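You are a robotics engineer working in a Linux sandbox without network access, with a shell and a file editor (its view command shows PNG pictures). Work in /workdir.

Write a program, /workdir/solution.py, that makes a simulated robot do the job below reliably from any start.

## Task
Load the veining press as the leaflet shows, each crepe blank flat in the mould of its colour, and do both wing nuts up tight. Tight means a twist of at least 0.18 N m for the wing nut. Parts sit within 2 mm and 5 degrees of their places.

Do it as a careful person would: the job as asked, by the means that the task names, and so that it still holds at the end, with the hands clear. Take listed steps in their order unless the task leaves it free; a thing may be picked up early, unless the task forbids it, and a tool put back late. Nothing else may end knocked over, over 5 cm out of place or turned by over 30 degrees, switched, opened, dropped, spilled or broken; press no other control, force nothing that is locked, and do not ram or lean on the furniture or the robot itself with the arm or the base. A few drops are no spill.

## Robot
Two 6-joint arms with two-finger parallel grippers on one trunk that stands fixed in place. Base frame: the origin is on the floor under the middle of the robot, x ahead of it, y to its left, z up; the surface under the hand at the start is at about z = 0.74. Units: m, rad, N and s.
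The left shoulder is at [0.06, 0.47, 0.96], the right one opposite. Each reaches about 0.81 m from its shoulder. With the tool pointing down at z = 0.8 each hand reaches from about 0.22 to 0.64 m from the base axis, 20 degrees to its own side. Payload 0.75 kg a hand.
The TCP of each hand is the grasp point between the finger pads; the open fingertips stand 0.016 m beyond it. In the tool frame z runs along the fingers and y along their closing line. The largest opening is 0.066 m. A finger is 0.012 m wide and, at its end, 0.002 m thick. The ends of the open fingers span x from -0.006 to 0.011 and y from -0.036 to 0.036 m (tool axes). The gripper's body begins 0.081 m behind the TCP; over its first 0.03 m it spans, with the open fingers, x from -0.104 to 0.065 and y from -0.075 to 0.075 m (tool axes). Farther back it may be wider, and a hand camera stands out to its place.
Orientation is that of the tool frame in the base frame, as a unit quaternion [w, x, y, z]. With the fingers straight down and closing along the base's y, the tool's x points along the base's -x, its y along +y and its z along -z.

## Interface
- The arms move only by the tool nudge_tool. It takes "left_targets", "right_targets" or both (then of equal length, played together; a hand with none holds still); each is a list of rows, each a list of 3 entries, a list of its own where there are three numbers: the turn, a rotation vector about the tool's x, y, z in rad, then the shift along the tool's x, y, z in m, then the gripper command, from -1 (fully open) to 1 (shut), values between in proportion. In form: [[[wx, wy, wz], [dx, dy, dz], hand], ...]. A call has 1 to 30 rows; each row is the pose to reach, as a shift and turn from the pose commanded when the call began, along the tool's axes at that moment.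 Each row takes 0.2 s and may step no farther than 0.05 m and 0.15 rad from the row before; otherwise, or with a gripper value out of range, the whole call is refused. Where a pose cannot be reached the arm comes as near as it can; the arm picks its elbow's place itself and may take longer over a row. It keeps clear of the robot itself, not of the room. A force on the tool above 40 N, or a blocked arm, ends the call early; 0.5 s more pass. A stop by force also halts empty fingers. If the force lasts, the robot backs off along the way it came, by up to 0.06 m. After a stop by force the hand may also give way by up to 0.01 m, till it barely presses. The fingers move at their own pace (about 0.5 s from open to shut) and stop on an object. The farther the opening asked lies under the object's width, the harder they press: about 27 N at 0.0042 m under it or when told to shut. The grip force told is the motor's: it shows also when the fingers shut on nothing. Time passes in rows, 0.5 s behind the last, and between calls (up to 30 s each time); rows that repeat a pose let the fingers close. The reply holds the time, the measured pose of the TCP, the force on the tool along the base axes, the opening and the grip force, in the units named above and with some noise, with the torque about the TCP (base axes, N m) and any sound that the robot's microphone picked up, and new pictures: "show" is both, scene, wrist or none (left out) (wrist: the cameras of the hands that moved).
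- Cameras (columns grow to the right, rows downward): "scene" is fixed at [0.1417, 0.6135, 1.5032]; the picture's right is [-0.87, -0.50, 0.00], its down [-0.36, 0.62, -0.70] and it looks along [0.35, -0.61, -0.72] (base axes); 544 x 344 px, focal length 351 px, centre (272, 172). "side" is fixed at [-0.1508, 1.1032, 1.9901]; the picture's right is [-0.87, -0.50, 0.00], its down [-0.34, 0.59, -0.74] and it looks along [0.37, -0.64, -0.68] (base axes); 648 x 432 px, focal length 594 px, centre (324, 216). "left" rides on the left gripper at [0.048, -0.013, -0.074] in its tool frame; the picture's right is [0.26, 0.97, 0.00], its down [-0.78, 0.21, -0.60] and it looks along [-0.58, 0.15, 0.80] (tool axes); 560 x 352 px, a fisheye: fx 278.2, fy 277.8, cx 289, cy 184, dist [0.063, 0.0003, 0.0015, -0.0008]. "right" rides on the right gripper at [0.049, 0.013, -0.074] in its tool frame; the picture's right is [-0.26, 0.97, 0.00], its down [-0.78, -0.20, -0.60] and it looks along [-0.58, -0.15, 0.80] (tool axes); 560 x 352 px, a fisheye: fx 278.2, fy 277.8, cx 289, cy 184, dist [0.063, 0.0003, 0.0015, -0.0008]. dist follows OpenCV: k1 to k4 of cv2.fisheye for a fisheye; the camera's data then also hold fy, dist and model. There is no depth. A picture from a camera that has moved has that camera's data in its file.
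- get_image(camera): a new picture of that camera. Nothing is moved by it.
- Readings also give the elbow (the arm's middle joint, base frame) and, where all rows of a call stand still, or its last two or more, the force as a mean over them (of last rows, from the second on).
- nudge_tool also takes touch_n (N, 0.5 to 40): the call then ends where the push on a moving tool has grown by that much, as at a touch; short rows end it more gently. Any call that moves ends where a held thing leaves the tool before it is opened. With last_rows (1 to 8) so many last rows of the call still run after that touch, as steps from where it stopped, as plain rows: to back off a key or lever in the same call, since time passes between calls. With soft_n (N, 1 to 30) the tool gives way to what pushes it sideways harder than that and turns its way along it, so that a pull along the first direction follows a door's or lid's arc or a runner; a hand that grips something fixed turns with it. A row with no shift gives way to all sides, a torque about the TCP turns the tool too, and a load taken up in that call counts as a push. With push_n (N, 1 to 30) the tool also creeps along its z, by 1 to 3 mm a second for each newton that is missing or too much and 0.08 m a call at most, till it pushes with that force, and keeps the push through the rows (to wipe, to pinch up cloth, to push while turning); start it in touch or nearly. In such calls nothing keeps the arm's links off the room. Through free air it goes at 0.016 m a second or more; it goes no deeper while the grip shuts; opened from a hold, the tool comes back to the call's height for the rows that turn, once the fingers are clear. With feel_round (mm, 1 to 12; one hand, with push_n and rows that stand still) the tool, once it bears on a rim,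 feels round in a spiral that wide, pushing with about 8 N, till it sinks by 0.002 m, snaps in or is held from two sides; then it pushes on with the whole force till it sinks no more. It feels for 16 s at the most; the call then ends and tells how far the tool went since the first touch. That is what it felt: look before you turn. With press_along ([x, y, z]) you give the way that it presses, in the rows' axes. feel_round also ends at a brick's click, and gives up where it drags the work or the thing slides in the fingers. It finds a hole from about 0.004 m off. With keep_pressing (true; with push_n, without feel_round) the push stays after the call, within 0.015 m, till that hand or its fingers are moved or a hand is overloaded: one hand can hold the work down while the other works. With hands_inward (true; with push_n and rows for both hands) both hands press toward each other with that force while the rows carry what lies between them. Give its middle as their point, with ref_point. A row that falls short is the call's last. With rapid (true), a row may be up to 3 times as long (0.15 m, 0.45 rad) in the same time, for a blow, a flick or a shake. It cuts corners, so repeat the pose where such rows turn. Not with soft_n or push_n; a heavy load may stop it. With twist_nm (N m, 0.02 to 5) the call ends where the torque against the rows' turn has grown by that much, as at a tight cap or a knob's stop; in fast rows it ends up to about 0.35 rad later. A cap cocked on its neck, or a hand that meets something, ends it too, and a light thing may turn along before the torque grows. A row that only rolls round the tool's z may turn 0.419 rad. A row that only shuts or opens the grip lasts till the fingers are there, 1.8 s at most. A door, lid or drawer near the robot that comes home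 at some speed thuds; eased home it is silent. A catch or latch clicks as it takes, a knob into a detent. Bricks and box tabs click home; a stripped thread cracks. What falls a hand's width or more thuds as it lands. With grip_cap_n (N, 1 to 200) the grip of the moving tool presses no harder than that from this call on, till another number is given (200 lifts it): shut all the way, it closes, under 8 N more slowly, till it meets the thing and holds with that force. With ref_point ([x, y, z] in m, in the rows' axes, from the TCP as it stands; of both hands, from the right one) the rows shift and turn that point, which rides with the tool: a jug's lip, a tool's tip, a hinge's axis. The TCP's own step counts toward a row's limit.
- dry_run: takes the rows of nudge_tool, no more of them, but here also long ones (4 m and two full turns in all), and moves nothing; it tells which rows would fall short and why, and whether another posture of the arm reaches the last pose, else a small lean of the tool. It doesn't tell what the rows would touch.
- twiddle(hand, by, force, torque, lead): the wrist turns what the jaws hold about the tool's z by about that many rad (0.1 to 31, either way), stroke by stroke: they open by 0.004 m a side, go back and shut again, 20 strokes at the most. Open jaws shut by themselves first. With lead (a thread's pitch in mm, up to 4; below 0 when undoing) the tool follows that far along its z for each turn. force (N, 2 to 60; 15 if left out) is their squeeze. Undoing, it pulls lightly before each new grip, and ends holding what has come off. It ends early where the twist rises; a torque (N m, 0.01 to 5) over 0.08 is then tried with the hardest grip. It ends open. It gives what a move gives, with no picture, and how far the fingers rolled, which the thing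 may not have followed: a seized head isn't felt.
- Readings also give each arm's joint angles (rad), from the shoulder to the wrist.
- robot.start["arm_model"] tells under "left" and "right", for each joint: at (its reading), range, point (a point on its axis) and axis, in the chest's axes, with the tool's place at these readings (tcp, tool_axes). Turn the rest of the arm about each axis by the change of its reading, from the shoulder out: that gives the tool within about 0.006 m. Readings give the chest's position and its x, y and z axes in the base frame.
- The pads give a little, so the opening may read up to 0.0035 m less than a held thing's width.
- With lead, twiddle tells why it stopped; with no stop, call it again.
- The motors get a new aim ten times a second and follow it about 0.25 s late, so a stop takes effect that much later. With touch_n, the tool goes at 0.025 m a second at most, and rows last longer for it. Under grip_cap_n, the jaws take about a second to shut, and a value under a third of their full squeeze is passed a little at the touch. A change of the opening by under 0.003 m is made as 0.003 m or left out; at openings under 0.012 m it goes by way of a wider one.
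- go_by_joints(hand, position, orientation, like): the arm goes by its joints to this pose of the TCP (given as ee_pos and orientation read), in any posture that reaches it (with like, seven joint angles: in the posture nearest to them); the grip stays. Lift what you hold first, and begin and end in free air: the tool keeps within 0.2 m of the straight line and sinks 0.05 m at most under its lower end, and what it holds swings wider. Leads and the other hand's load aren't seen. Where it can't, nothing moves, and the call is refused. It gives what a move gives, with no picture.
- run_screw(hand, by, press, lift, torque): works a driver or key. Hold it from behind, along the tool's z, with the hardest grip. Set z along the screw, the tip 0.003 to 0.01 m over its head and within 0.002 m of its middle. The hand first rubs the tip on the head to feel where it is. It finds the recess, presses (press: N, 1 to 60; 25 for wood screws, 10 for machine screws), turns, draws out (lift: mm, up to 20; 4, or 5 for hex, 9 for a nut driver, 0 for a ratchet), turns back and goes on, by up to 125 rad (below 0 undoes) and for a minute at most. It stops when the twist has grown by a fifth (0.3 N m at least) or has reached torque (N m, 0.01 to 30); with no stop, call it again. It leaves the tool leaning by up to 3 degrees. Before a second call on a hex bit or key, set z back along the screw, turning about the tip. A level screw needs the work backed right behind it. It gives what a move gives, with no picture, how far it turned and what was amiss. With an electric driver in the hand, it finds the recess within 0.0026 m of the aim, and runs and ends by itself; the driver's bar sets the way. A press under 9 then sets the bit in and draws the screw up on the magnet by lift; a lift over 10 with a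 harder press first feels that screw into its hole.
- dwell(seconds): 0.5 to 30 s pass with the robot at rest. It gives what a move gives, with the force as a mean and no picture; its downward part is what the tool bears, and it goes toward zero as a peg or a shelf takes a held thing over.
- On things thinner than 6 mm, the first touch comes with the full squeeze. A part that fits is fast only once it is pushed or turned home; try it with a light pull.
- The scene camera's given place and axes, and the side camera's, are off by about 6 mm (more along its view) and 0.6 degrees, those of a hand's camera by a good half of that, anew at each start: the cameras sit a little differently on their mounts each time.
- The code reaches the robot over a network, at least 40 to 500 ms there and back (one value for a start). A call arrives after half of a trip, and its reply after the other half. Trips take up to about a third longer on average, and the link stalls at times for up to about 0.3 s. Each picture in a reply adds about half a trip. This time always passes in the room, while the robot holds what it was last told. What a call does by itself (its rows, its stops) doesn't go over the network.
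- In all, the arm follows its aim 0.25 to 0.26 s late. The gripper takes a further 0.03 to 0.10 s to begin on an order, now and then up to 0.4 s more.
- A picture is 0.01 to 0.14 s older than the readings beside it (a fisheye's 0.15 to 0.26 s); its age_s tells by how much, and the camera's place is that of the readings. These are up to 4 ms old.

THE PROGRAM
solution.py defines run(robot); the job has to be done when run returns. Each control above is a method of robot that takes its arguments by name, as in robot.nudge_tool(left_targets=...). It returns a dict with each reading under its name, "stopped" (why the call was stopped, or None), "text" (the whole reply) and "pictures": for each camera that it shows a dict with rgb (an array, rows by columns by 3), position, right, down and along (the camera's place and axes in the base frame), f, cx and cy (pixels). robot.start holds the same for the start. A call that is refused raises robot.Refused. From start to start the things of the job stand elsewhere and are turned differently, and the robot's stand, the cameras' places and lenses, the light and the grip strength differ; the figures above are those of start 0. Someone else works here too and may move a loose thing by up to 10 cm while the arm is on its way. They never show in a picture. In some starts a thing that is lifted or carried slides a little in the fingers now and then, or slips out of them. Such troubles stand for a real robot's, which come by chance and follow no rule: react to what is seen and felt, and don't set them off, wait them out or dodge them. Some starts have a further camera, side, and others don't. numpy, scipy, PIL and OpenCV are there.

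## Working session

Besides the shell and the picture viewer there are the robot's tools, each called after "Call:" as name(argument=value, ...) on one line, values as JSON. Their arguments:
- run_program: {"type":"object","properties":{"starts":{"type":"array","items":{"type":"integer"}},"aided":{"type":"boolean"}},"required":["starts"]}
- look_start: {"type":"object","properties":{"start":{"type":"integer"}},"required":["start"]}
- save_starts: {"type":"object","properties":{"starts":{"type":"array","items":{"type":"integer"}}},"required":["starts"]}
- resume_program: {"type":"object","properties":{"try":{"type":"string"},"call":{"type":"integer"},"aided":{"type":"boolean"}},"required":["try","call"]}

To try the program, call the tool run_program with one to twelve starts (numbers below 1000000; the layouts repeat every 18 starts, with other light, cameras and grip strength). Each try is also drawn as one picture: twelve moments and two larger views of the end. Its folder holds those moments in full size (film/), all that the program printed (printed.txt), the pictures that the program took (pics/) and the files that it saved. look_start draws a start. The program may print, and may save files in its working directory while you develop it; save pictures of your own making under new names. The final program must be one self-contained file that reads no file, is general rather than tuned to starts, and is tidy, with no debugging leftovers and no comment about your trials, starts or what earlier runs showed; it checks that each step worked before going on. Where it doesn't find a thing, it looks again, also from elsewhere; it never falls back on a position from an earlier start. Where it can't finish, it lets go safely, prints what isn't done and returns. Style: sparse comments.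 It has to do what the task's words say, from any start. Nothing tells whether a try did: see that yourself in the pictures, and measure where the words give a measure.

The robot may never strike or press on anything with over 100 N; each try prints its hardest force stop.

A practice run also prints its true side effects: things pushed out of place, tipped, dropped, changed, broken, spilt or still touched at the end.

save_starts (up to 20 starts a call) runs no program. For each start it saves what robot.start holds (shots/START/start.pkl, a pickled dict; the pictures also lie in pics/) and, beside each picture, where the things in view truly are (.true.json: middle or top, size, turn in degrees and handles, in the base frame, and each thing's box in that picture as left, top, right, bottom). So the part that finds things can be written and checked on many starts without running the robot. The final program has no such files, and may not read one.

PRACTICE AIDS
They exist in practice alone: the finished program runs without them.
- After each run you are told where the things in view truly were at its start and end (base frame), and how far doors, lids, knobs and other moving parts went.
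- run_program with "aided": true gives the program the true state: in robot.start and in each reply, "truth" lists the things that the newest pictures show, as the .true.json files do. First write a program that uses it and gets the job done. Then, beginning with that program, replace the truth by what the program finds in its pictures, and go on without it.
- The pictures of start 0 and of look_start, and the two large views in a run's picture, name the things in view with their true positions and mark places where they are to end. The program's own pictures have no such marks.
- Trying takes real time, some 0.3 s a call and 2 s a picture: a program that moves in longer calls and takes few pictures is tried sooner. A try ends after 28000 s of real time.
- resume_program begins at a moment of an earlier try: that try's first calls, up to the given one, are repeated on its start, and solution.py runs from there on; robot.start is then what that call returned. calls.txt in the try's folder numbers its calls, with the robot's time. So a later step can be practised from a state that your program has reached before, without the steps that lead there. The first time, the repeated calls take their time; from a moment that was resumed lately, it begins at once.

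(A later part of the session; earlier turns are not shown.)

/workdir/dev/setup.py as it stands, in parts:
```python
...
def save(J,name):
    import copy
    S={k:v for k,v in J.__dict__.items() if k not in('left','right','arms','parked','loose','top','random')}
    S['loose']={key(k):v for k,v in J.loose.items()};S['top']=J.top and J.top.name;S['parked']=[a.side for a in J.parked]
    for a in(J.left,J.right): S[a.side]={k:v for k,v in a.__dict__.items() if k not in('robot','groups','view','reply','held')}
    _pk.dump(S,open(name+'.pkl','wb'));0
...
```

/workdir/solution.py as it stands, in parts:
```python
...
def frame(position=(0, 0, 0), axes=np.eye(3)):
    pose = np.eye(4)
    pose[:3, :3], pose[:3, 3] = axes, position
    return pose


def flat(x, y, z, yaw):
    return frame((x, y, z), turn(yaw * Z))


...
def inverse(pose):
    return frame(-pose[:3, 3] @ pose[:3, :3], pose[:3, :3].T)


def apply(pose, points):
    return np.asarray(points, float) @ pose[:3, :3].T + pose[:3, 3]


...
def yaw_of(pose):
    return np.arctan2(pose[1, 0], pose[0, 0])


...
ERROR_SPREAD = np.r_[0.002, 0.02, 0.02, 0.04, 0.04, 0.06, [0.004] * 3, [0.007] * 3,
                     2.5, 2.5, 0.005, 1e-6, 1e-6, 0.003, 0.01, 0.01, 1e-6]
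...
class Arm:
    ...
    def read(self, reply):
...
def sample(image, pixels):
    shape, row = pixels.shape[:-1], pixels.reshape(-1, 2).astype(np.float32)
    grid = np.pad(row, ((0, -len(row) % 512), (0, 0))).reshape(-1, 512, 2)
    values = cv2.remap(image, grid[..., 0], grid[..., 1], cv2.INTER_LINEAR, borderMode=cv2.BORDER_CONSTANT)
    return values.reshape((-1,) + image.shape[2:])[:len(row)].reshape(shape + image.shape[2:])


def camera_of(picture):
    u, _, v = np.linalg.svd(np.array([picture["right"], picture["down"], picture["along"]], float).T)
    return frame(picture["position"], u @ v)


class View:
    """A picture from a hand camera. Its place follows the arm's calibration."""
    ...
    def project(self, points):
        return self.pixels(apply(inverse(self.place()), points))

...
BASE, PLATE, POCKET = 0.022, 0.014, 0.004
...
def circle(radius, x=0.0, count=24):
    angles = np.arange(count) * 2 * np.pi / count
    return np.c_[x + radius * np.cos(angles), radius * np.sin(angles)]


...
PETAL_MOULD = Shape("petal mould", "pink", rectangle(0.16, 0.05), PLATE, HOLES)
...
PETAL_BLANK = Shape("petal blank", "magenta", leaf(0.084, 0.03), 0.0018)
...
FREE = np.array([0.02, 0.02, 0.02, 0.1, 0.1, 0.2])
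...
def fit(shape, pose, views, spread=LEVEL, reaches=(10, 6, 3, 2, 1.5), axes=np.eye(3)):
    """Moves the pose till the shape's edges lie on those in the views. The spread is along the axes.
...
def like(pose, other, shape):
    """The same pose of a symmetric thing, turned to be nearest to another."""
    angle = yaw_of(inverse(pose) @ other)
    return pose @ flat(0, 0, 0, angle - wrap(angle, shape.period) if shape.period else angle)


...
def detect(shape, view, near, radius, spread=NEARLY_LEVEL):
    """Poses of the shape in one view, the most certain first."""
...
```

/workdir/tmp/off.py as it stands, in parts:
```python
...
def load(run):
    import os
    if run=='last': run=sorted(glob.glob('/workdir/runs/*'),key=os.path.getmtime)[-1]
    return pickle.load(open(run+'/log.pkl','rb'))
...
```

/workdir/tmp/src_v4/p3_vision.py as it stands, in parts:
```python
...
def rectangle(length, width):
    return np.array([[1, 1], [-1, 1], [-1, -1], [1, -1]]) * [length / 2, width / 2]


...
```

```bash
cd /workdir && sed -n 2012,2269p solution.py; sed -n 530,608p solution.py
```

```text
def lies_at(shape, pose, place, beside, above, angle):
    off = inverse(place) @ like(pose, place, shape)
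    return np.hypot(*off[:2, 3]) < beside and abs(off[2, 3]) < above and np.linalg.norm(rotvec(off)) < angle


class Job(Fastening):
    """The steps of the job."""

    troubled = False

    def survey_right(self):
        """Calibrates the right arm on the blank board and the press."""
        for arm in self.arms:
            arm.resync()
        self.peer(self.right, frame((0.36, -0.28, 1.0), pointing(0)))
        board, = self.calibrate(self.right, [BOARD], BOARD_SIDE)
        self.board = like(board, flat(0, 0, 0, -np.pi / 2), BOARD)
        self.press, = self.calibrate(self.right, [PRESS], MIDDLE, 7)

    def survey_left(self):
        """Calibrates the left arm on the moulds."""
        self.peer(self.left, frame((0.36, 0.28, 1.0), pointing(0)))
        self.loose.update(zip(MOULDS, self.calibrate(self.left, MOULDS, RACK_SIDE)))

    def join_arms(self):
        """Finds the waists' offsets, which only show as a disagreement about the press, and notes the parts."""
        self.locate_top(self.right)
        before, (seen,) = self.press, self.calibrate(self.left, [PRESS], self.press[:3, 3], 7)
        self.locate_top(self.right)
        if apart(before, self.press)[0] > 0.008:
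            raise Trouble("the press has been moved")
        slopes = [arm.sign * np.r_[np.cross(Z, seen[:3, 3] - arm.shoulder)[:2], 0.5] for arm in self.arms]
        miss = np.r_[(self.press - seen)[:2, 3], 0.5 * wrap(yaw_of(self.press) - yaw_of(seen), np.pi)]
        left, right = map(Arm.swivel, self.arms, np.linalg.lstsq(np.transpose(slopes), miss, rcond=None)[0])
        self.press, self.board = right @ self.press, right @ self.board
        self.board_home = self.board
        petal, leaf, cover = (left @ self.loose[mould] for mould in MOULDS)
        self.loose.update(zip(MOULDS, (petal, leaf, cover)))
        self.loose[PRESSURE_PLATE] = blend(petal, like(leaf, petal, LEAF_MOULD), 0.5)
        self.rack = flat(*(petal + cover)[:2, 3] / 2, TABLE, yaw_of(leaf))
        for shape, spot in zip([LEAF_BLANK, PETAL_BLANK, *WASHERS], STANDS):
            self.loose[shape] = self.board @ frame(spot)

    def note_nuts(self):
        """They are in the way of the next steps. One that isn't seen now is looked for again later."""
        for nut in NUTS:
            with contextlib.suppress(NotFound):
                self.locate(self.right, nut)

    def bring_press(self):
        self.draw_near(0.012)
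        for arm in (self.left, self.right):
            self.press, = self.calibrate(arm, [PRESS], self.press[:3, 3], 7)

    def bring_board(self):
        for _ in range(3):
            self.locate_board()
            toward = (self.right.shoulder - apply(self.board, STANDS[0])) * [1, 1, 0]
            if np.linalg.norm(toward) < 0.61:
                return
            self.drag_board(unit(toward) * (np.linalg.norm(toward) - 0.585))

    def return_board(self):
        if self.board_home is None:
            return
        self.locate_board()
        for _ in range(2):
            if apart(self.board, self.board_home)[0] > 0.025:
                self.drag_board(self.board_home[:3, 3] - self.board[:3, 3])

    def fetch(self, arm, shape, seats, widest, force, places):
        """Picks up a thing that an arm has measured, with the other arm if need be.

        Returns the arm, and the one of some places in the press's frame that it can bring the thing to.
        """
        for _ in range(8):
            self.draw_near()
            pose, goals = self.laid_flat(self.loose[shape]), [self.press @ place for place in places]
            choices = ((taker, opening, self.choose_seat(taker, shape, pose, seats, opening, aims))
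                       for aims in (goals, []) for taker in (arm, self.other(arm))
                       for opening in (widest, shape.width + 0.007))
            taker, opening, seat = next((choice for choice in choices if choice[2] is not None), (None,) * 3)
            if taker is arm:
                break
            arm = taker or self.loosen(arm, shape)
            self.locate(arm, shape)
        else:
            raise Trouble(f"the {shape.name} can't be taken as it lies")
        self.pick(arm, shape, pose, seat, opening, force)
        goal = self.placing(arm, shape, arm.held[1], goals)
        if goal is None:
            raise Trouble(f"the {shape.name} can't be brought to its place as it is held")
        return arm, inverse(self.press) @ goal

    def slip_on(self, arm, shape, seats, opening, places):
        """Puts a plate or a washer over the studs and sees that it lies on the stack."""
        def seated():
            return lies_at(shape, self.locate(arm, shape), self.press @ places[0], 0.008, 0.0025, 0.15)

        if not seated():
            arm, place = self.fetch(arm, shape, seats, opening, 200, places)
            self.thread(arm, place, 0.008 if shape.period else 0.007)
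            arm.line(self.release_pose(shape, arm.held[1], self.press @ place, TABLE + self.stack), 0.006)
            self.loose[shape] = self.press @ place
            self.release(arm, opening)
            if not seated():
                raise Trouble(f"the {shape.name} does not lie on the stack")
        del self.loose[shape]

    def stack_plate(self, shape):
        self.slip_on(self.left, shape, plate_seats(), WIDEST, [flat(0, 0, self.stack, yaw) for yaw in (0, np.pi)])
        self.stack, self.top = self.stack + PLATE, shape

    def put_washer(self, stud):
        places = [flat(*STUDS[stud, :2], self.stack, yaw) for yaw in np.arange(0, 6.2, 0.3)]
        self.slip_on(self.right, WASHERS[stud], washer_seats(), 0.04, places)
        self.washered.append(stud)

    def in_mould(self, arm, shape):
        """A blank's place and its pose there, if any, from the same pictures, and half the mould's play on the studs.

        The place lies between the middle of the mould and that of the press.
        """
        rough = self.press @ frame((0, 0, self.stack - PLATE))
        views = self.views_of(arm, np.vstack([apply(rough, self.top.rims[::5, :3]), self.studs()[1]]), (0.17, 0.25), 3)
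        mould, press = pose_in(self.top, views, rough), self.press_in(views)
        if mould is None:
            self.locate_top(arm)
            raise Trouble(f"the {self.top.name} is not where it was")
        play = 0 * Z if press is None else np.clip((press - mould)[:3, 3] * [0.5, 0.5, 0], -0.0006, 0.0006)
        place = like(shifted(flat(*mould[:3, 3], yaw_of(mould)), play + (PLATE - POCKET) * Z), self.loose[shape], shape)
        return place, pose_in(shape, views, place), play

    def drop_blank(self, arm, shape):
        places = [flat(0, 0, self.stack - POCKET, yaw) for yaw in (0, np.pi)]
        arm, place = self.fetch(arm, shape, blank_seats(), 0.042, 5, places)
        self.locate_top(arm)
        goal = self.press @ place
        goal = shifted(goal, DROP_DRIFT * (goal @ inverse(arm.held[1]))[:3, 0] * [1, 1, 0])
        self.travel(arm, shifted(goal, 0.025 * Z) @ inverse(arm.held[1]))
        for height in (0.006, 0.0):
            self.snap(arm)
            low = shifted(self.release_pose(shape, arm.held[1], goal, TABLE + self.stack), height * Z)
            arm.line(low)
            arm.settle(low, 0.0005 + height / 5, [arm.held[1][:3, 3]], 8, 0.4)
        self.loose[shape] = goal
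        self.release(arm, 0.042)

    def slide_blank(self, arm, shape, pose, place):
        """Moves a blank under two fingertips, one on each side of its wire, and watches it go."""
        def watch(rough):
            view, shifts = self.snap(arm), [(0, 0), *circle(0.003, count=8)]
            seen = max((pose_near(shape, view, shifted(rough, (x, y, 0))) for x, y in shifts),
                       key=lambda found: merit_of(shape, found, [view]))
            if seen is None:
                raise Trouble(f"the {shape.name} is not under the fingers")
            return flat(*seen[:2, 3], rough[2, 3], yaw_of(seen))

        now, place = (flat(*each[:2, 3], place[2, 3], yaw_of(each)) for each in (pose, place))
        touches = [now @ inverse(grasp_seat(yaw, 0, 0, shape.height * Z)) for yaw in (0, np.pi)]
        touch = min(touches, key=lambda touch: abs(arm.joints(touch)[5]))
        arm.grip(SLIDING_GAP)
        self.travel(arm, shifted(touch, 0.07 * Z))
        arm.line(shifted(touch, 0.005 * Z))
        now, motion = watch(now), place @ inverse(now)
        goal, drift = motion @ now, -LIFT_DRIFT * heading(bearing(arm, place[:3, 3]))
        for attempt in range(4):
            aim = shifted(goal, -drift)
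            arm.settle(shifted(touch, 0.004 * Z), 0.001, tries=3)
            arm.line(shifted(touch, -0.002 * Z), 0.003)
            arm.push(7)
            for _ in range(5):
                now = watch(now)
                if lies_at(shape, now, aim, 0.0003, 1, 0.03):
                    break
                arm.settle(aim @ inverse(now) @ arm.pose, 0.00025, tries=2)
            arm.push(0)
            arm.line(shifted(arm.pose, 0.005 * Z), 0.003)
            now = watch(now)
            if lies_at(shape, now, goal, 0.00045, 1, 0.04):
                break
            drift += (np.clip((now - aim)[:3, 3], -0.002, 0.002) - drift) / (attempt + 2)
        arm.line(self.raised(arm, arm.target, OVER_STUDS))
        arm.grip(WIDEST)

    def lay_blank(self, shape):
        arm, pocket = self.right, self.press @ frame((0, 0, self.stack - POCKET))
        if not lies_at(shape, self.locate(arm, shape), pocket, 0.02, 0.006, 0.5):
            self.drop_blank(arm, shape)
        for attempt in range(6):
            place, pose, play = self.in_mould(arm, shape)
            if pose is None or not lies_at(shape, pose, place, 0.02, 0.006, 0.5):
                break
            beside = 0.0011 + 0.0001 * attempt
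            if all(lies_at(shape, pose, shifted(place, off), beside, 0.002, 0.05) for off in (play, -play)):
                del self.loose[shape]
                return
            self.slide_blank(arm, shape, pose, place)
        raise Trouble(f"the {shape.name} does not lie flat in the middle of its mould")

    def put_nut(self, stud):
        if stud in self.bare:
            self.start_nut(self.right, stud)
        self.do_up(self.right, stud)

    def check_nut(self, stud):
        self.do_up(self.right, stud, True)

    def persist(self, step, *things):
        """Does a step, and again with empty hands whenever it goes wrong. Returns whether it is done."""
        for _ in range(12):
            try:
                if self.troubled:
                    self.clear_hands()
                step(*things)
                self.troubled = False
                return True
            except Exception as trouble:
                print(f"Trouble: {trouble}")
                self.troubled = True
        return False

    def clear_hands(self):
        for arm in self.arms:
            if arm not in self.parked:
                self.recover(arm)

    def withdraw(self):
        self.clear_hands()
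        for arm in self.arms:
            self.park(arm)


def run(robot):
    job = Job(robot)
    steps = [("survey of the blank board", job.survey_right),
             ("survey of the moulds", job.survey_left),
             ("survey of the press", job.join_arms),
             ("survey of the wing nuts", job.note_nuts),
             ("press within reach", job.bring_press),
             ("blanks within reach", job.bring_board),
             ("leaf mould", job.stack_plate, LEAF_MOULD),
             ("leaf blank", job.lay_blank, LEAF_BLANK),
             ("petal mould", job.stack_plate, PETAL_MOULD),
             ("petal blank", job.lay_blank, PETAL_BLANK),
             ("cover mould", job.stack_plate, COVER_MOULD),
             ("pressure plate", job.stack_plate, PRESSURE_PLATE),
             ("first washer", job.put_washer, 0),
             ("second washer", job.put_washer, 1),
             ("first wing nut", job.put_nut, 0),
             ("second wing nut", job.put_nut, 1),
             ("check of the first wing nut", job.check_nut, 0)]
    while steps and job.persist(*steps[0][1:]):
        steps.pop(0)
    for step in (("blank board back in its place", job.return_board), ("hands clear", job.withdraw)):
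        if not job.persist(step[1]):
            steps.append(step)
    print("Not done: " + ", ".join(step[0] for step in steps) if steps else "Done.")
    angles = np.arange(count) * 2 * np.pi / count
    return np.c_[x + radius * np.cos(angles), radius * np.sin(angles)]


def leaf(length, width):
    """A blank's outline. It lies a little behind the middle of the wire."""
    x = np.linspace(-1, 1, 15)[:-1]
    half = np.c_[x * length / 2, (x ** 2 - 1) * width / 2]
    return np.vstack([half, -half]) - [0.0009, 0]


class Shape:
    """A flat-topped thing. Its frame lies in the middle of its underside, with x along it."""

    def __init__(self, name, colour, outline, height, marks=(), period=np.pi):
        self.name, self.colour, self.outline, self.height, self.period = name, colour, outline, height, period
        self.length, self.width = np.ptp(outline, axis=0)
        self.rims = np.vstack([rim(corners, height) for corners in (outline, *marks)])
        grid = np.mgrid[-1:1:25j, -1:1:9j].reshape(2, -1).T * [self.length / 2, self.width / 2] * 0.85
        inside = [cv2.pointPolygonTest((1e3 * outline).astype(np.float32), tuple(1.1e3 * p), False) > 0 for p in grid]
        self.face = np.c_[grid[inside], np.full(sum(inside), height)]
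        self.hull = np.vstack([rim(outline, z, 0.01)[:, :3] for z in (0, height)])
        self.lumps, self.holes = [self.hull], np.array([np.r_[mark.mean(0), 0] for mark in marks])
        self.middle, self.probes = height / 2 * Z, rim(outline, height / 2, self.length / 16)[:, :3]

    def edges(self, eye):
        return self.rims

    def contour(self, eye):
        """Points on the silhouette as seen from a point."""
        edges = rim(self.outline, 0, self.length / 16)
        far = (np.cross(edges[:, 3:], Z) * (edges[:, :3] - eye)).sum(1) > 0
        return edges[:, :3] + np.outer(far == (eye[2] > 0), self.height * Z)


class Studs:
    """The steel parts of the press's studs over a stack, and the washers on them if there are any."""
    name, colour, period = "studs", "steel", np.pi

    def __init__(self, stack, feet=STUDS, washers=False):
        self.feet, self.stack, self.washers = feet, stack, washers
        self.heights = np.arange(max(stack + 0.005, 0.066), STUD_HEIGHT - 0.003, 0.0007)[:, None]

    def edges(self, eye):
        parts = []
        for stud in self.feet:
            sight = (eye - stud) * [1, 1, 0]
            angle = np.arccos(min(STUD_RADIUS / np.linalg.norm(sight), 1))
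            for side in (1, -1):
                foot = stud + STUD_RADIUS * turn(side * angle * Z) @ unit(sight)
                parts.append(np.c_[foot + self.heights * Z, np.tile(Z, (len(self.heights), 1))])
            top = rim(circle(STUD_TIP, stud[0], 32), STUD_HEIGHT)
            parts.append(top[unit(top[:, :2] - stud[:2]) @ unit(sight[:2]) < (0.6 if self.washers else -0.4)])
            if self.washers:
                parts.append(rim(circle(0.012, stud[0], 32), self.stack + 0.003))
        return np.vstack(parts)


HOLES = [circle(0.0045, x) for x in STUDS[:, 0]]
LEAF_MOULD = Shape("leaf mould", "green", rectangle(0.16, 0.05), PLATE, HOLES)
PETAL_MOULD = Shape("petal mould", "pink", rectangle(0.16, 0.05), PLATE, HOLES)
COVER_MOULD = Shape("cover mould", "blue", rectangle(0.16, 0.05), PLATE, HOLES)
PRESSURE_PLATE = Shape("pressure plate", "orange", rectangle(0.176, 0.052), PLATE, HOLES)
MOULDS = [PETAL_MOULD, LEAF_MOULD, COVER_MOULD]
LEAF_BLANK = Shape("leaf blank", "lime", leaf(0.084, 0.03), 0.0018)
PETAL_BLANK = Shape("petal blank", "magenta", leaf(0.084, 0.03), 0.0018)
WASHERS = [Shape("washer", "steel", circle(0.012, count=40), 0.003, [circle(0.0044)], period=0) for _ in STUDS]
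BOARD = Shape("blank board", "pale", rectangle(0.21, 0.27), 0.018)
PRESS = Shape("press base", "orange", rectangle(0.198, 0.088), BASE - 0.0013)

# Stands and pegs on the blank board: x, y, length, width, top.
BOARD_FITTINGS = ([(x, y, size, size, 0.031) for x in (0.06, -0.06) for y, size in ((-0.1, 0.018), (-0.035, 0.007))]
                  + [(0, y, 0.062, 0.013, 0.026) for y in (0.035, 0.1)])
STANDS = np.array([[0, 0.1, 0.026], [0, 0.035, 0.026], [-0.06, -0.1, 0.026], [0.06, -0.1, 0.026]])
PEGS = np.array([[0.06, -0.035, 0.021], [-0.06, -0.035, 0.021]])
RACK_PARTS = [(0, 0, 0.2, 0.31, 0.018), (0.03, 0, 0.008, 0.3, 0.026), (-0.03, 0, 0.008, 0.3, 0.026)]


# ---------------------------------------------------------------- finding and measuring
```

```bash
cd /workdir && cat > tmp/sheet.py <<'E'
import glob,re,os,sys
from PIL import Image,ImageDraw
def pics(run): return sorted(glob.glob(run+'/pics/*.png'),key=lambda f:int(re.match(r'\d+',os.path.basename(f)).group()))
def sheet(fs,out,cols=8,W=224,H=141):
    rows=(len(fs)+cols-1)//cols
    im=Image.new('RGB',(W*cols,H*rows))
    d=ImageDraw.Draw(im)
    for i,f in enumerate(fs):
        x,y=(i%cols)*W,(i//cols)*H
        im.paste(Image.open(f).resize((W,H)),(x,y)); d.rectangle([x,y,x+70,y+11],fill='black'); d.text((x+1,y),os.path.basename(f)[:-4],fill='yellow')
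    im.save(out)
E
python3 - <<'E'
import sys; sys.path.insert(0,'tmp')
from sheet import *
fs=pics('runs/088_start79'); print(len(fs))
sheet(fs[110:230:2],'tmp/s79.png')
E
```

```text
354
```

View /workdir/tmp/s79.png

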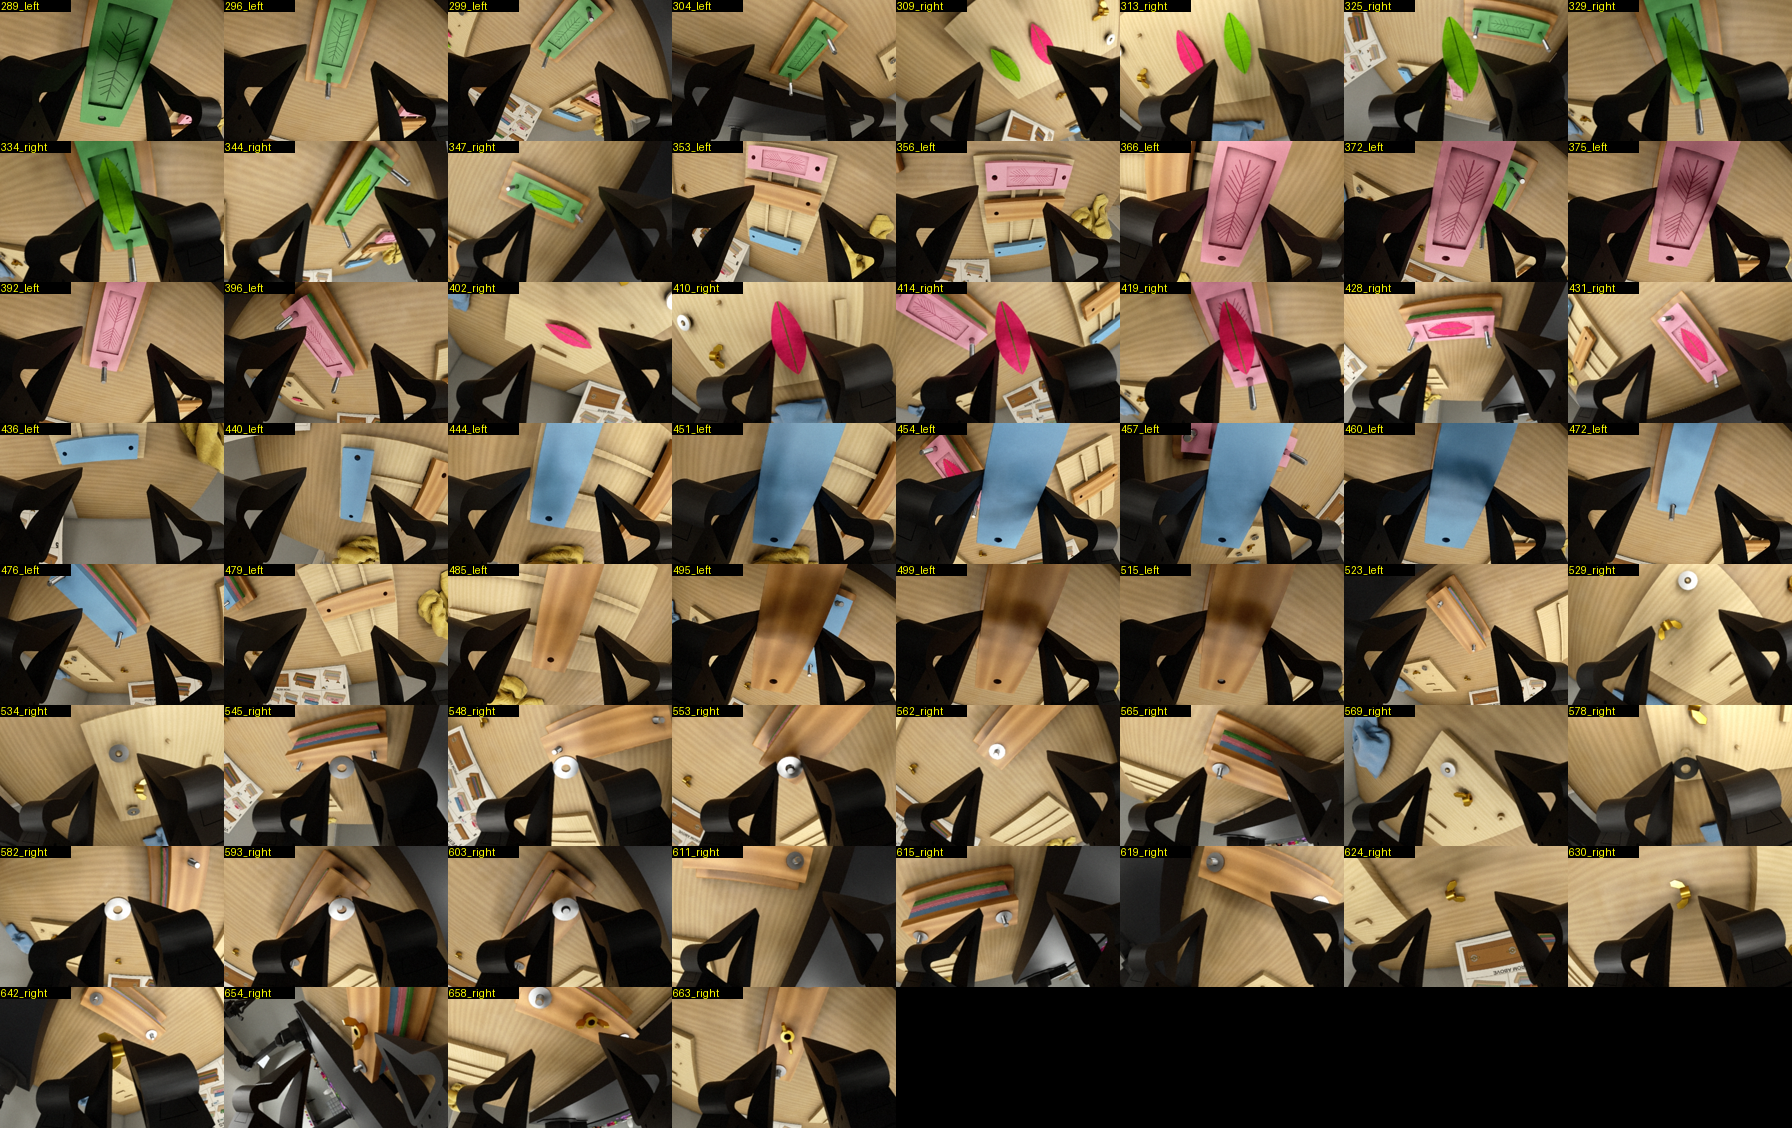

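```bash
cd /workdir && ls runs/088_start79/pics | grep -E '^(42[0-9]|43[0-5])_' ; cat runs/088_start79/pics/431_right.json | head -c 900; echo; sed -n 184,235p solution.py; sed -n 358,372p solution.py; sed -n 402,488p solution.py; sed -n 640,768p solution.py; grep -n "^PLATE\|^POCKET\|^BASE\|^TABLE\|POCKET =" solution.py; ls runs | grep 085
```

```text
426_right.json
426_right.png
428_right.json
428_right.png
429_right.json
429_right.png
431_right.json
431_right.png
433_right.json
433_right.png
{"position": [0.3571, -0.0713, 0.9801], "right": [-0.5632, -0.8119, -0.1538], "down": [-0.7953, 0.4821, 0.3674], "along": [-0.2241, 0.3292, -0.9172], "f": 278.2, "cx": 289.0, "cy": 184.0, "fy": 277.8, "dist": [0.063, 0.0003, 0.0015, -0.0008], "model": "fisheye", "age_s": 0.21}
class Arm:
    """One arm, steered joint by joint so that sag, friction and joint offsets can be made up for."""

    def __init__(self, robot, side):
        self.robot, self.side = robot, side
        self.sign = 1 if side == "left" else -1
        self.shoulder = np.array([0.06, 0.47 * self.sign, 0.96])
        self.joint_signs = np.array([-1, 1, 1, -1, 1, -1]) if side == "left" else np.ones(6)
        self.errors = np.zeros(len(ERROR_SPREAD))
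        self.groups = []
        self.table_tones = None
        self.trim = np.zeros(6)
        self.width, self.pressing = WIDEST, 0
        self.read(robot.start)
        self.goal, self.aim = self.q.copy(), self.q.copy()
        self.seat = inverse(self.pose) @ camera_of(robot.start["pictures"][side])
        self.view = None
        self.held, self.pinched = None, 0.0

    def read(self, reply):
        self.reply = reply
        w, x, y, z = reply[self.side + "_orientation"]
        told = frame(reply[self.side + "_ee_pos"], Rotation.from_quat([x, y, z, w]).as_matrix())
        q = np.delete(reply[self.side + "_joint angles"], 2) * self.joint_signs
        pose = forward(self.shoulder, q)
        weights = np.repeat([1 / 0.00006, 1 / 0.0006], 3)
        miss = np.r_[told[:3, 3] - pose[:3, 3], rotvec(told @ inverse(pose))] * weights
        j = jacobian(self.shoulder, q, pose[:3, 3]) * weights[:, None]
        self.q = q + np.linalg.solve(j.T @ j + np.eye(6) / 0.0004 ** 2, j.T @ miss)
        self.opening = reply[self.side + "_opening"]

    def mount(self, errors):
        foot = np.r_[self.shoulder[:2], TABLE]
        return frame(foot) @ twist(errors[MOUNT]) @ frame(-foot)

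    def swivel(self, angle):
        """Corrects the waist's zero. Returns the motion that this gives all that the arm has measured."""
        before = self.mount(self.errors)
        self.errors[MOUNT][3:] = rotvec(turn(angle * Z) @ before[:3, :3])
        motion = turned(np.eye(4), angle * Z, self.shoulder)
        for group in self.groups:
            group[0] = motion @ group[0]
        return motion

    def placed(self, q, errors=None):
        """Where the tool truly is at these readings."""
        errors = self.errors if errors is None else errors
        return self.mount(errors) @ forward(self.shoulder, q + errors[JOINTS])

    @property
    def pose(self):
        return self.placed(self.q)
    def grip(self, width, force=200):
        self.width, self.view = width, None
        return self.send([self.aim] * 2, grip_cap_n=force)

    def look(self):
        """A picture taken while the arm stood still."""
        for _ in range(4):
            before = self.pose
            self.send([self.aim], show="wrist")
            distance, angle = apart(before, self.pose)
            if distance < 0.0004 and angle < 0.0015:
                break
        self.view = View(self.reply["pictures"][self.side], self)
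        return self.view

def sample(image, pixels):
    shape, row = pixels.shape[:-1], pixels.reshape(-1, 2).astype(np.float32)
    grid = np.pad(row, ((0, -len(row) % 512), (0, 0))).reshape(-1, 512, 2)
    values = cv2.remap(image, grid[..., 0], grid[..., 1], cv2.INTER_LINEAR, borderMode=cv2.BORDER_CONSTANT)
    return values.reshape((-1,) + image.shape[2:])[:len(row)].reshape(shape + image.shape[2:])


def camera_of(picture):
    u, _, v = np.linalg.svd(np.array([picture["right"], picture["down"], picture["along"]], float).T)
    return frame(picture["position"], u @ v)


class View:
    """A picture from a hand camera. Its place follows the arm's calibration."""

    def __init__(self, picture, arm):
        self.arm, self.q = arm, arm.q.copy()
        self.focal = np.array([picture["f"], picture.get("fy", picture["f"])])
        self.centre = np.array([picture["cx"], picture["cy"]], float)
        self.bend = np.array(picture["dist"], float)
        rgb = np.asarray(picture["rgb"], np.float32)
        logs = np.log(cv2.GaussianBlur(rgb, (0, 0), 1.0) + 4)
        tones = np.dstack([logs[..., 0] - logs[..., 1], logs[..., 1] - logs[..., 2], logs.max(2)])
        if arm.table_tones is None:
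            wood = (tones[..., 2] > 4.2) & (tones[..., 0] > 0.04) & (tones[..., 1] > 0.15)
            arm.table_tones = np.median(tones[wood], 0)
        self.tones = tones - arm.table_tones
        self.tones[..., 0] -= 0.3 * self.tones[..., 1]
        self.clear, self.glaring = self.not_fingers(), rgb[..., :2].min(2) > 235
        red_green, green_blue, brightness = arm.table_tones
        white = np.exp(brightness - np.cumsum([0, red_green - 0.17, green_blue - 0.32]))
        self.image = cv2.GaussianBlur(rgb, (0, 0), 0.7) / white.astype(np.float32)
        self.tints = 2 * (self.image - self.image.mean(2, keepdims=True))

    def not_fingers(self):
        dark = (self.tones[..., 2] < -0.85).astype(np.uint8)
        _, labels = cv2.connectedComponents(dark)
        thick = cv2.erode((self.tones[..., 2] < -1.2).astype(np.uint8), np.ones((19, 19), np.uint8)) > 0
        fingers = np.isin(labels, np.unique(labels[thick])) & (dark > 0)
        clear = cv2.erode(1 - fingers.astype(np.float32), np.ones((7, 7), np.uint8))
        clear[:3], clear[-3:], clear[:, :3], clear[:, -3:] = 0, 0, 0, 0
        return clear

    def hand(self, errors=None):
        return self.arm.placed(self.q, errors)

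    def place(self, errors=None):
        errors = self.arm.errors if errors is None else errors
        return self.hand(errors) @ self.arm.seat @ twist(errors[CAMERA])

    def pixels(self, local, errors=None):
        """Where points, given in the camera's frame, lie in the picture."""
        lens = (self.arm.errors if errors is None else errors)[LENS]
        radius = np.maximum(np.hypot(local[..., 0], local[..., 1]), 1e-9)
        angle = np.minimum(np.arctan2(radius, local[..., 2]), 1.5)
        bent = angle * np.polyval(np.r_[self.bend[::-1], 1], angle ** 2)
        return self.centre + lens[:2] + self.focal * (1 + lens[2]) * local[..., :2] * (bent / radius)[..., None]

    def project(self, points):
        return self.pixels(apply(inverse(self.place()), points))

    def sight(self, pixel):
        """The direction in which a pixel looks."""
        lens = self.arm.errors[LENS]
        flat_offset = (pixel - self.centre - lens[:2]) / (self.focal * (1 + lens[2])) + 1e-9
        angle = bent = np.linalg.norm(flat_offset)
        for _ in range(6):
            angle = bent / np.polyval(np.r_[self.bend[::-1], 1], angle ** 2)
        return self.place()[:3, :3] @ np.r_[np.sin(angle) * flat_offset / bent, np.cos(angle)]

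    def sees(self, points):
        return sample(self.clear, self.project(points)) > 0.99

    def paint(self, points, clear):
        """Marks the part of the picture that some points span as in sight or as hidden."""
        hull = cv2.convexHull(np.round(self.project(points)).astype(np.int32))
        cv2.fillConvexPoly(self.clear, hull, clear)
        cv2.polylines(self.clear, [hull], True, clear, 9)

    def likeness(self, colour):
        """From 0 to 1 for each pixel."""
        result = np.clip((self.tones[..., 2] + 1.3) / 0.3, 0, 1)
        for channel, (low, high) in enumerate(COLOURS[colour]):
            value, blur = self.tones[..., channel], 0.1 * min(high - low, 1.5)
            result = result * np.clip(np.minimum(value - low, high - value) / (2 * blur) + 0.5, 0, 1)
        return result.astype(np.float32)

FREE = np.array([0.02, 0.02, 0.02, 0.1, 0.1, 0.2])
TUMBLED = np.repeat([0.005, 0.2], 3)
IN_HAND = np.array([0.01, 0.005, 0.005, 0.05, 0.1, 0.05])


def fit(shape, pose, views, spread=LEVEL, reaches=(10, 6, 3, 2, 1.5), axes=np.eye(3)):
    """Moves the pose till the shape's edges lie on those in the views. The spread is along the axes.

    Returns it with the share of the edges in sight that match, and the share in sight.
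    """
    x = np.zeros(6)
    eyes = [inverse(view.place()) for view in views]
    for reach in reaches:
        sightings = [Sighting(shape, nudged(pose, x, axes), view, reach) for view in views]

        def misses(change):
            now = nudged(pose, change, axes)
            return np.concatenate([s.misses(eye @ now) for s, eye in zip(sightings, eyes)])

        x = least_squares(misses, x, spread, 0.15 * reach, 2, np.zeros(6))
    seen = sum(s.seen for s in sightings)
    return nudged(pose, x, axes), (abs(misses(x)) < 0.8).sum() / max(seen, 10), seen / sum(s.total for s in sightings)


def like(pose, other, shape):
    """The same pose of a symmetric thing, turned to be nearest to another."""
    angle = yaw_of(inverse(pose) @ other)
    return pose @ flat(0, 0, 0, angle - wrap(angle, shape.period) if shape.period else angle)


def coloured(shape, pose, view):
    """How much of the shape's top has its colour, as far as it is in sight."""
    points = apply(pose, shape.face)
    seen = view.sees(points)
    return sample(view.likeness(shape.colour), view.project(points))[seen].sum() / max(seen.sum(), 10)


def held_pose(shape, view, seat):
    """Where a held thing is, also if it has slid or tipped between the pads; None if it isn't seen there."""
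    best, middle, axes = (0, None), np.array([0, 0, FINGERTIP - 0.005]), view.hand()[:3, :3]
    if shape.colour in SHINY:
        gap = view.arm.opening / 2 - 0.003
        view.paint(apply(view.hand(), list(itertools.product((-0.025, 0.025), (-gap, gap), (0.005, 0.03)))), 1)
        tipping = 0.01 if shape in NUTS else 1
        spread = IN_HAND * [1, 1, 0.01, tipping, tipping, 1]
        pose, matched, _ = fit(shape, view.hand() @ seat, [view], spread, (10, 6, 3, 2, 1.5), axes)
        best = matched + 0.15, pose
    spins = (0, 0.3, -0.3, 0.6, -0.6) if shape in NUTS else (0,)
    slides = itertools.product((0, 0.003, -0.003, 0.007, -0.006), (0, 0.004, -0.004), (0, 1, -1, 2, -2, 4, -4), spins)
    for down, along, tip, spin in sorted(slides, key=lambda s: abs(np.array(s)) @ [1, 1, 0.002, 0.01])[:140]:
        if best[0] > (0.78 if shape in NUTS else 0.87):
            break
        guess = shifted(turned(seat, np.array([0, tip * 0.004 / shape.length, spin]), middle), (along, 0, down))
        pose, matched, seen = fit(shape, view.hand() @ guess, [view], IN_HAND, (6, 3, 2, 1.5), axes)
        if matched > best[0] and seen > 0.25 and (shape.colour in SHINY or coloured(shape, pose, view) > 0.5):
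            best = matched, pose
    return best[1] if best[0] > 0.6 else None


def candidates(shape, view, near, radius, count=3):
    """Level poses within a radius of a point where the view shows a patch of the shape's size and colour."""
    cell = shape.length / 60 + 0.0004
    rim_width = max(0.008, 3 * cell)
    half = int((np.hypot(shape.length, shape.width) / 2 + rim_width) / cell) + 1
    steps = np.arange(-int(radius / cell) - half, int(radius / cell) + half + 1) * cell
    grid = np.dstack([*np.meshgrid(near[0] + steps, near[1] + steps), np.full((len(steps),) * 2, near[2])])
    pixels = view.project(grid + shape.height / 2 * Z)
    votes = (2 * sample(view.likeness(shape.colour), pixels) - 1) * (sample(view.clear, pixels) > 0.99)
    scores, yaws = [], np.arange(0, shape.period + 1e-6, np.pi / 40)
    for yaw in yaws:
        inside = np.zeros((2 * half + 1,) * 2, np.uint8)
        corners = shape.outline @ turn(yaw * Z)[:2, :2].T / cell + half
        cv2.fillPoly(inside, [np.round(16 * corners).astype(np.int32)], 1, shift=4)
        around = (cv2.distanceTransform(1 - inside, cv2.DIST_L2, 3) <= rim_width / cell) - inside
        kernel = (inside / inside.sum() - 0.6 * around / around.sum()).astype(np.float32)
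        scores.append(cv2.filter2D(votes.astype(np.float32), -1, kernel, borderType=cv2.BORDER_CONSTANT))
    best, which = np.max(scores, 0), np.argmax(scores, 0)
    best[(np.linalg.norm(grid - near, axis=2) > radius) | (best < cv2.dilate(best, np.ones((9, 9), np.uint8)))] = -1
    poses = []
    for _ in range(count):
        spot = np.unravel_index(np.argmax(best), best.shape)
        if best[spot] < 0.5:
            break
        poses.append(flat(*grid[spot], yaws[which[spot]]))
        best[np.linalg.norm(grid - grid[spot], axis=2) < 0.6 * shape.width] = -1
    return poses


def detect(shape, view, near, radius, spread=NEARLY_LEVEL):
    """Poses of the shape in one view, the most certain first."""
    results = []
    for guess in candidates(shape, view, near, radius):
        away = unit((guess[:3, 3] - view.place()[:3, 3]) * [1, 1, 0])
        best = (0.5, None)
        for shift in (0 * away, away, -away, guess[:3, 0], -guess[:3, 0], guess[:3, 1], -guess[:3, 1]):
            start = shifted(guess, 0.5 * max(shape.height, 0.004) * shift)
            pose, matched, seen = fit(shape, start, [view], spread, (8, 5, 3, 2, 1.5))
            if matched > best[0] and seen > 0.4 and coloured(shape, pose, view) > 0.5:
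                best = matched, pose
            if best[0] > 0.85:
                break
        if best[1] is not None:
            results.append((-best[0] - coloured(shape, best[1], view), best[1]))
    return cheapest_first(results)


def pose_in(shape, views, rough, spread=FREE):
    """The pose that several views show about at a rough one; None if there is none."""
    def better(best, guess):
        pose, matched, seen = fit(shape, guess, views, spread, (6, 3, 2, 1.5))
        good = matched > best[0] and seen > 0.4 and max(coloured(shape, pose, view) for view in views) > 0.5
        return (matched, pose) if good else best

    guesses = [like(pose, rough, shape) for view in views
               for pose in detect(shape, view, rough[:3, 3], 0.03, spread)[:2]]
    matched, pose = functools.reduce(better, [rough] + guesses, (0.5, None))
    if shape.length > 0.1 and matched < 0.85:
        slid = [(rough if pose is None else pose) @ frame(step * 0.005 * X) for step in (1, -1, 2, -2, 3, -3)]
        matched, pose = functools.reduce(better, slid, (matched, pose))
    return pose


def pose_near(shape, view, rough):
    """The pose of a thing that has at most slid a little from a measured one; None if it isn't there."""
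    spread = np.array([0.003, 0.003, 0.001 if shape.length > 0.1 else 1e-5, 0.003, 0.003, 0.03])
    pose, matched, _ = fit(shape, rough, [view], spread, (8, 5, 3, 2, 1.5))
    return pose if matched > 0.45 and (shape.colour in SHINY or coloured(shape, pose, view) > 0.5) else None


10:TABLE, TABLE_EDGE = 0.74, 0.16
511:BASE, PLATE, POCKET = 0.022, 0.014, 0.004
085_start57
085_start58
085_start59
085_start60
085_start61
085_start63
085_start64
085_start65
```

```bash
cd /workdir && cat > tmp/m79.py <<'E'
import json,sys
exec(open('solution.py').read())
from PIL import Image
class A:
    def __init__(s,pic):
        s.q=np.zeros(6); s.errors=np.zeros(len(ERROR_SPREAD)); s.seat=camera_of(pic); s.table_tones=None
    def placed(s,q,errors=None): return np.eye(4)
tiles=[]
for n in (426,428,429,431,433):
    f=f'runs/088_start79/pics/{n}_right'
    pic=json.load(open(f+'.json')); pic['rgb']=np.array(Image.open(f+'.png').convert('RGB'))
    v=View(pic,A(pic))
    best=None
    for z in (0.776,0.765,0.787):
        for g in detect(PETAL_MOULD,v,np.array([0.318,-0.038,z]),0.06,FREE):
            p,m,s=fit(PETAL_MOULD,g,[v],FREE,(6,3,2,1.5))
            if best is None or m>best[0]: best=m,p,s
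    if best is None: print(n,'no mould'); continue
    mould=like(best[1],flat(0,0,0,0),PETAL_MOULD)
    place=mould@frame((0,0,PLATE-POCKET))
    b,m,s=fit(PETAL_BLANK,place,[v],np.array([.005,.005,1e-5,1e-4,1e-4,.1]),(8,5,3,2,1.5),mould[:3,:3])
    off=inverse(place)@b
    print(n,'mould match %.2f seen %.2f'%(best[0],best[2]),'blank match %.2f'%m,'offset mm',np.round(off[:2,3]*1e3,2),'yaw deg %.1f'%np.degrees(yaw_of(off)))
    xs,ys=np.meshgrid(np.arange(-.06,.06,.0002),np.arange(.028,-.028,-.0002))
    t=sample(pic['rgb'],v.project(apply(mould,np.dstack([xs,ys,0*xs+PLATE-POCKET+.0018])))).copy()
    for x,y in PETAL_BLANK.outline: cv2.circle(t,(int((x+.06)/.0002),int((.028-y)/.0002)),2,(0,0,0),-1)
    tiles.append(t)
while len(tiles)%2: tiles.append(0*tiles[0])
Image.fromarray(np.vstack([np.hstack(tiles[i:i+2]) for i in range(0,len(tiles),2)])).save('tmp/m79.png')
E
python3 tmp/m79.py
```

```text
426 mould match 0.94 seen 0.70 blank match 0.84 offset mm [-0.47 -0.25] yaw deg -0.4
428 mould match 0.93 seen 0.99 blank match 0.71 offset mm [-0.47 -0.24] yaw deg -0.2
429 mould match 0.95 seen 0.99 blank match 0.75 offset mm [-0.42 -0.2 ] yaw deg -0.3
431 mould match 0.94 seen 1.00 blank match 0.88 offset mm [-0.35  0.06] yaw deg -0.0
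433 mould match 0.94 seen 0.89 blank match 0.95 offset mm [-0.05 -0.25] yaw deg -0.3
```

View /workdir/tmp/m79.png

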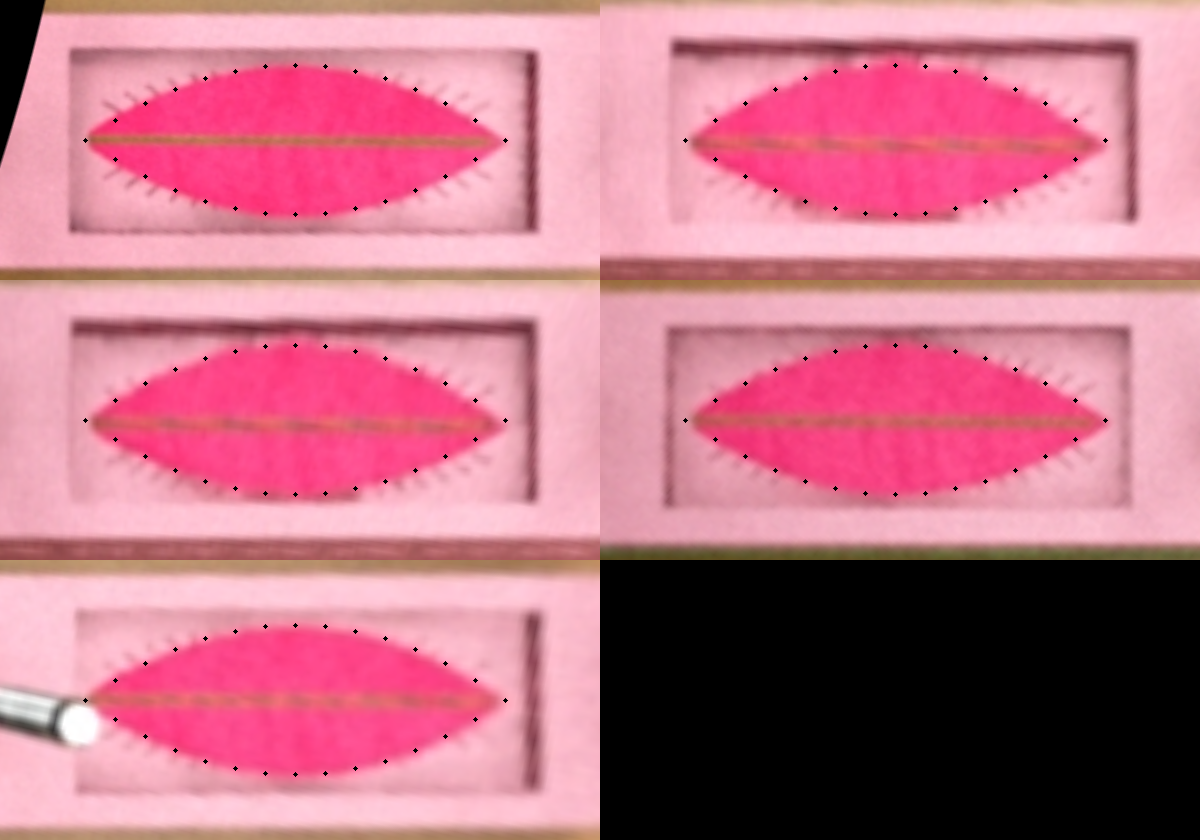

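```bash
cd /workdir && python3 - <<'E'
import sys; sys.path.insert(0,'tmp')
from sheet import *
fs=pics('runs/088_start76'); print(len(fs)); sheet([f for f in fs[95:260] if 'left' in f][:96],'tmp/s76.png',cols=10,W=190,H=120)
fs=pics('runs/088_start77'); print(len(fs)); sheet([f for f in fs[105:330] if 'right' in f][::2][:100],'tmp/s77.png',cols=10,W=190,H=120)
fs=pics('runs/087_start72'); print(len(fs)); sheet([f for f in fs[105:350] if 'right' in f][::2][:100],'tmp/s72.png',cols=10,W=190,H=120)
E
grep -n -B8 -A2 "stopped on its way" solution.py; cat runs/087_start72/printed.txt runs/087_start73/printed.txt
```

```text
367
368
400
1176-        margin = min(0.02, *(clearance(apply(end, points), blocks) - 0.002 for end in (start, pose)))
1177-        for height in min(start[2, 3], pose[2, 3]) + np.arange(0, 0.26, 0.02):
1178-            first, second = (self.raised(arm, end, height) for end in (start, pose))
1179-            across = list(np.linspace(arm.joints(first), arm.joints(second), 25))
1180-            if all(clearance(apply(arm.placed(q), points), blocks) > margin for q in across):
1181-                break
1182-        if not arm.run_through(arm.between(start, first) + across + arm.between(second, pose)):
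1183-            arm.resync()
1184:            raise Trouble(f"the {arm.side} arm was stopped on its way")
1185-
1186-    @staticmethod
Trouble: the right arm was stopped on its way
Done.
Done.
```

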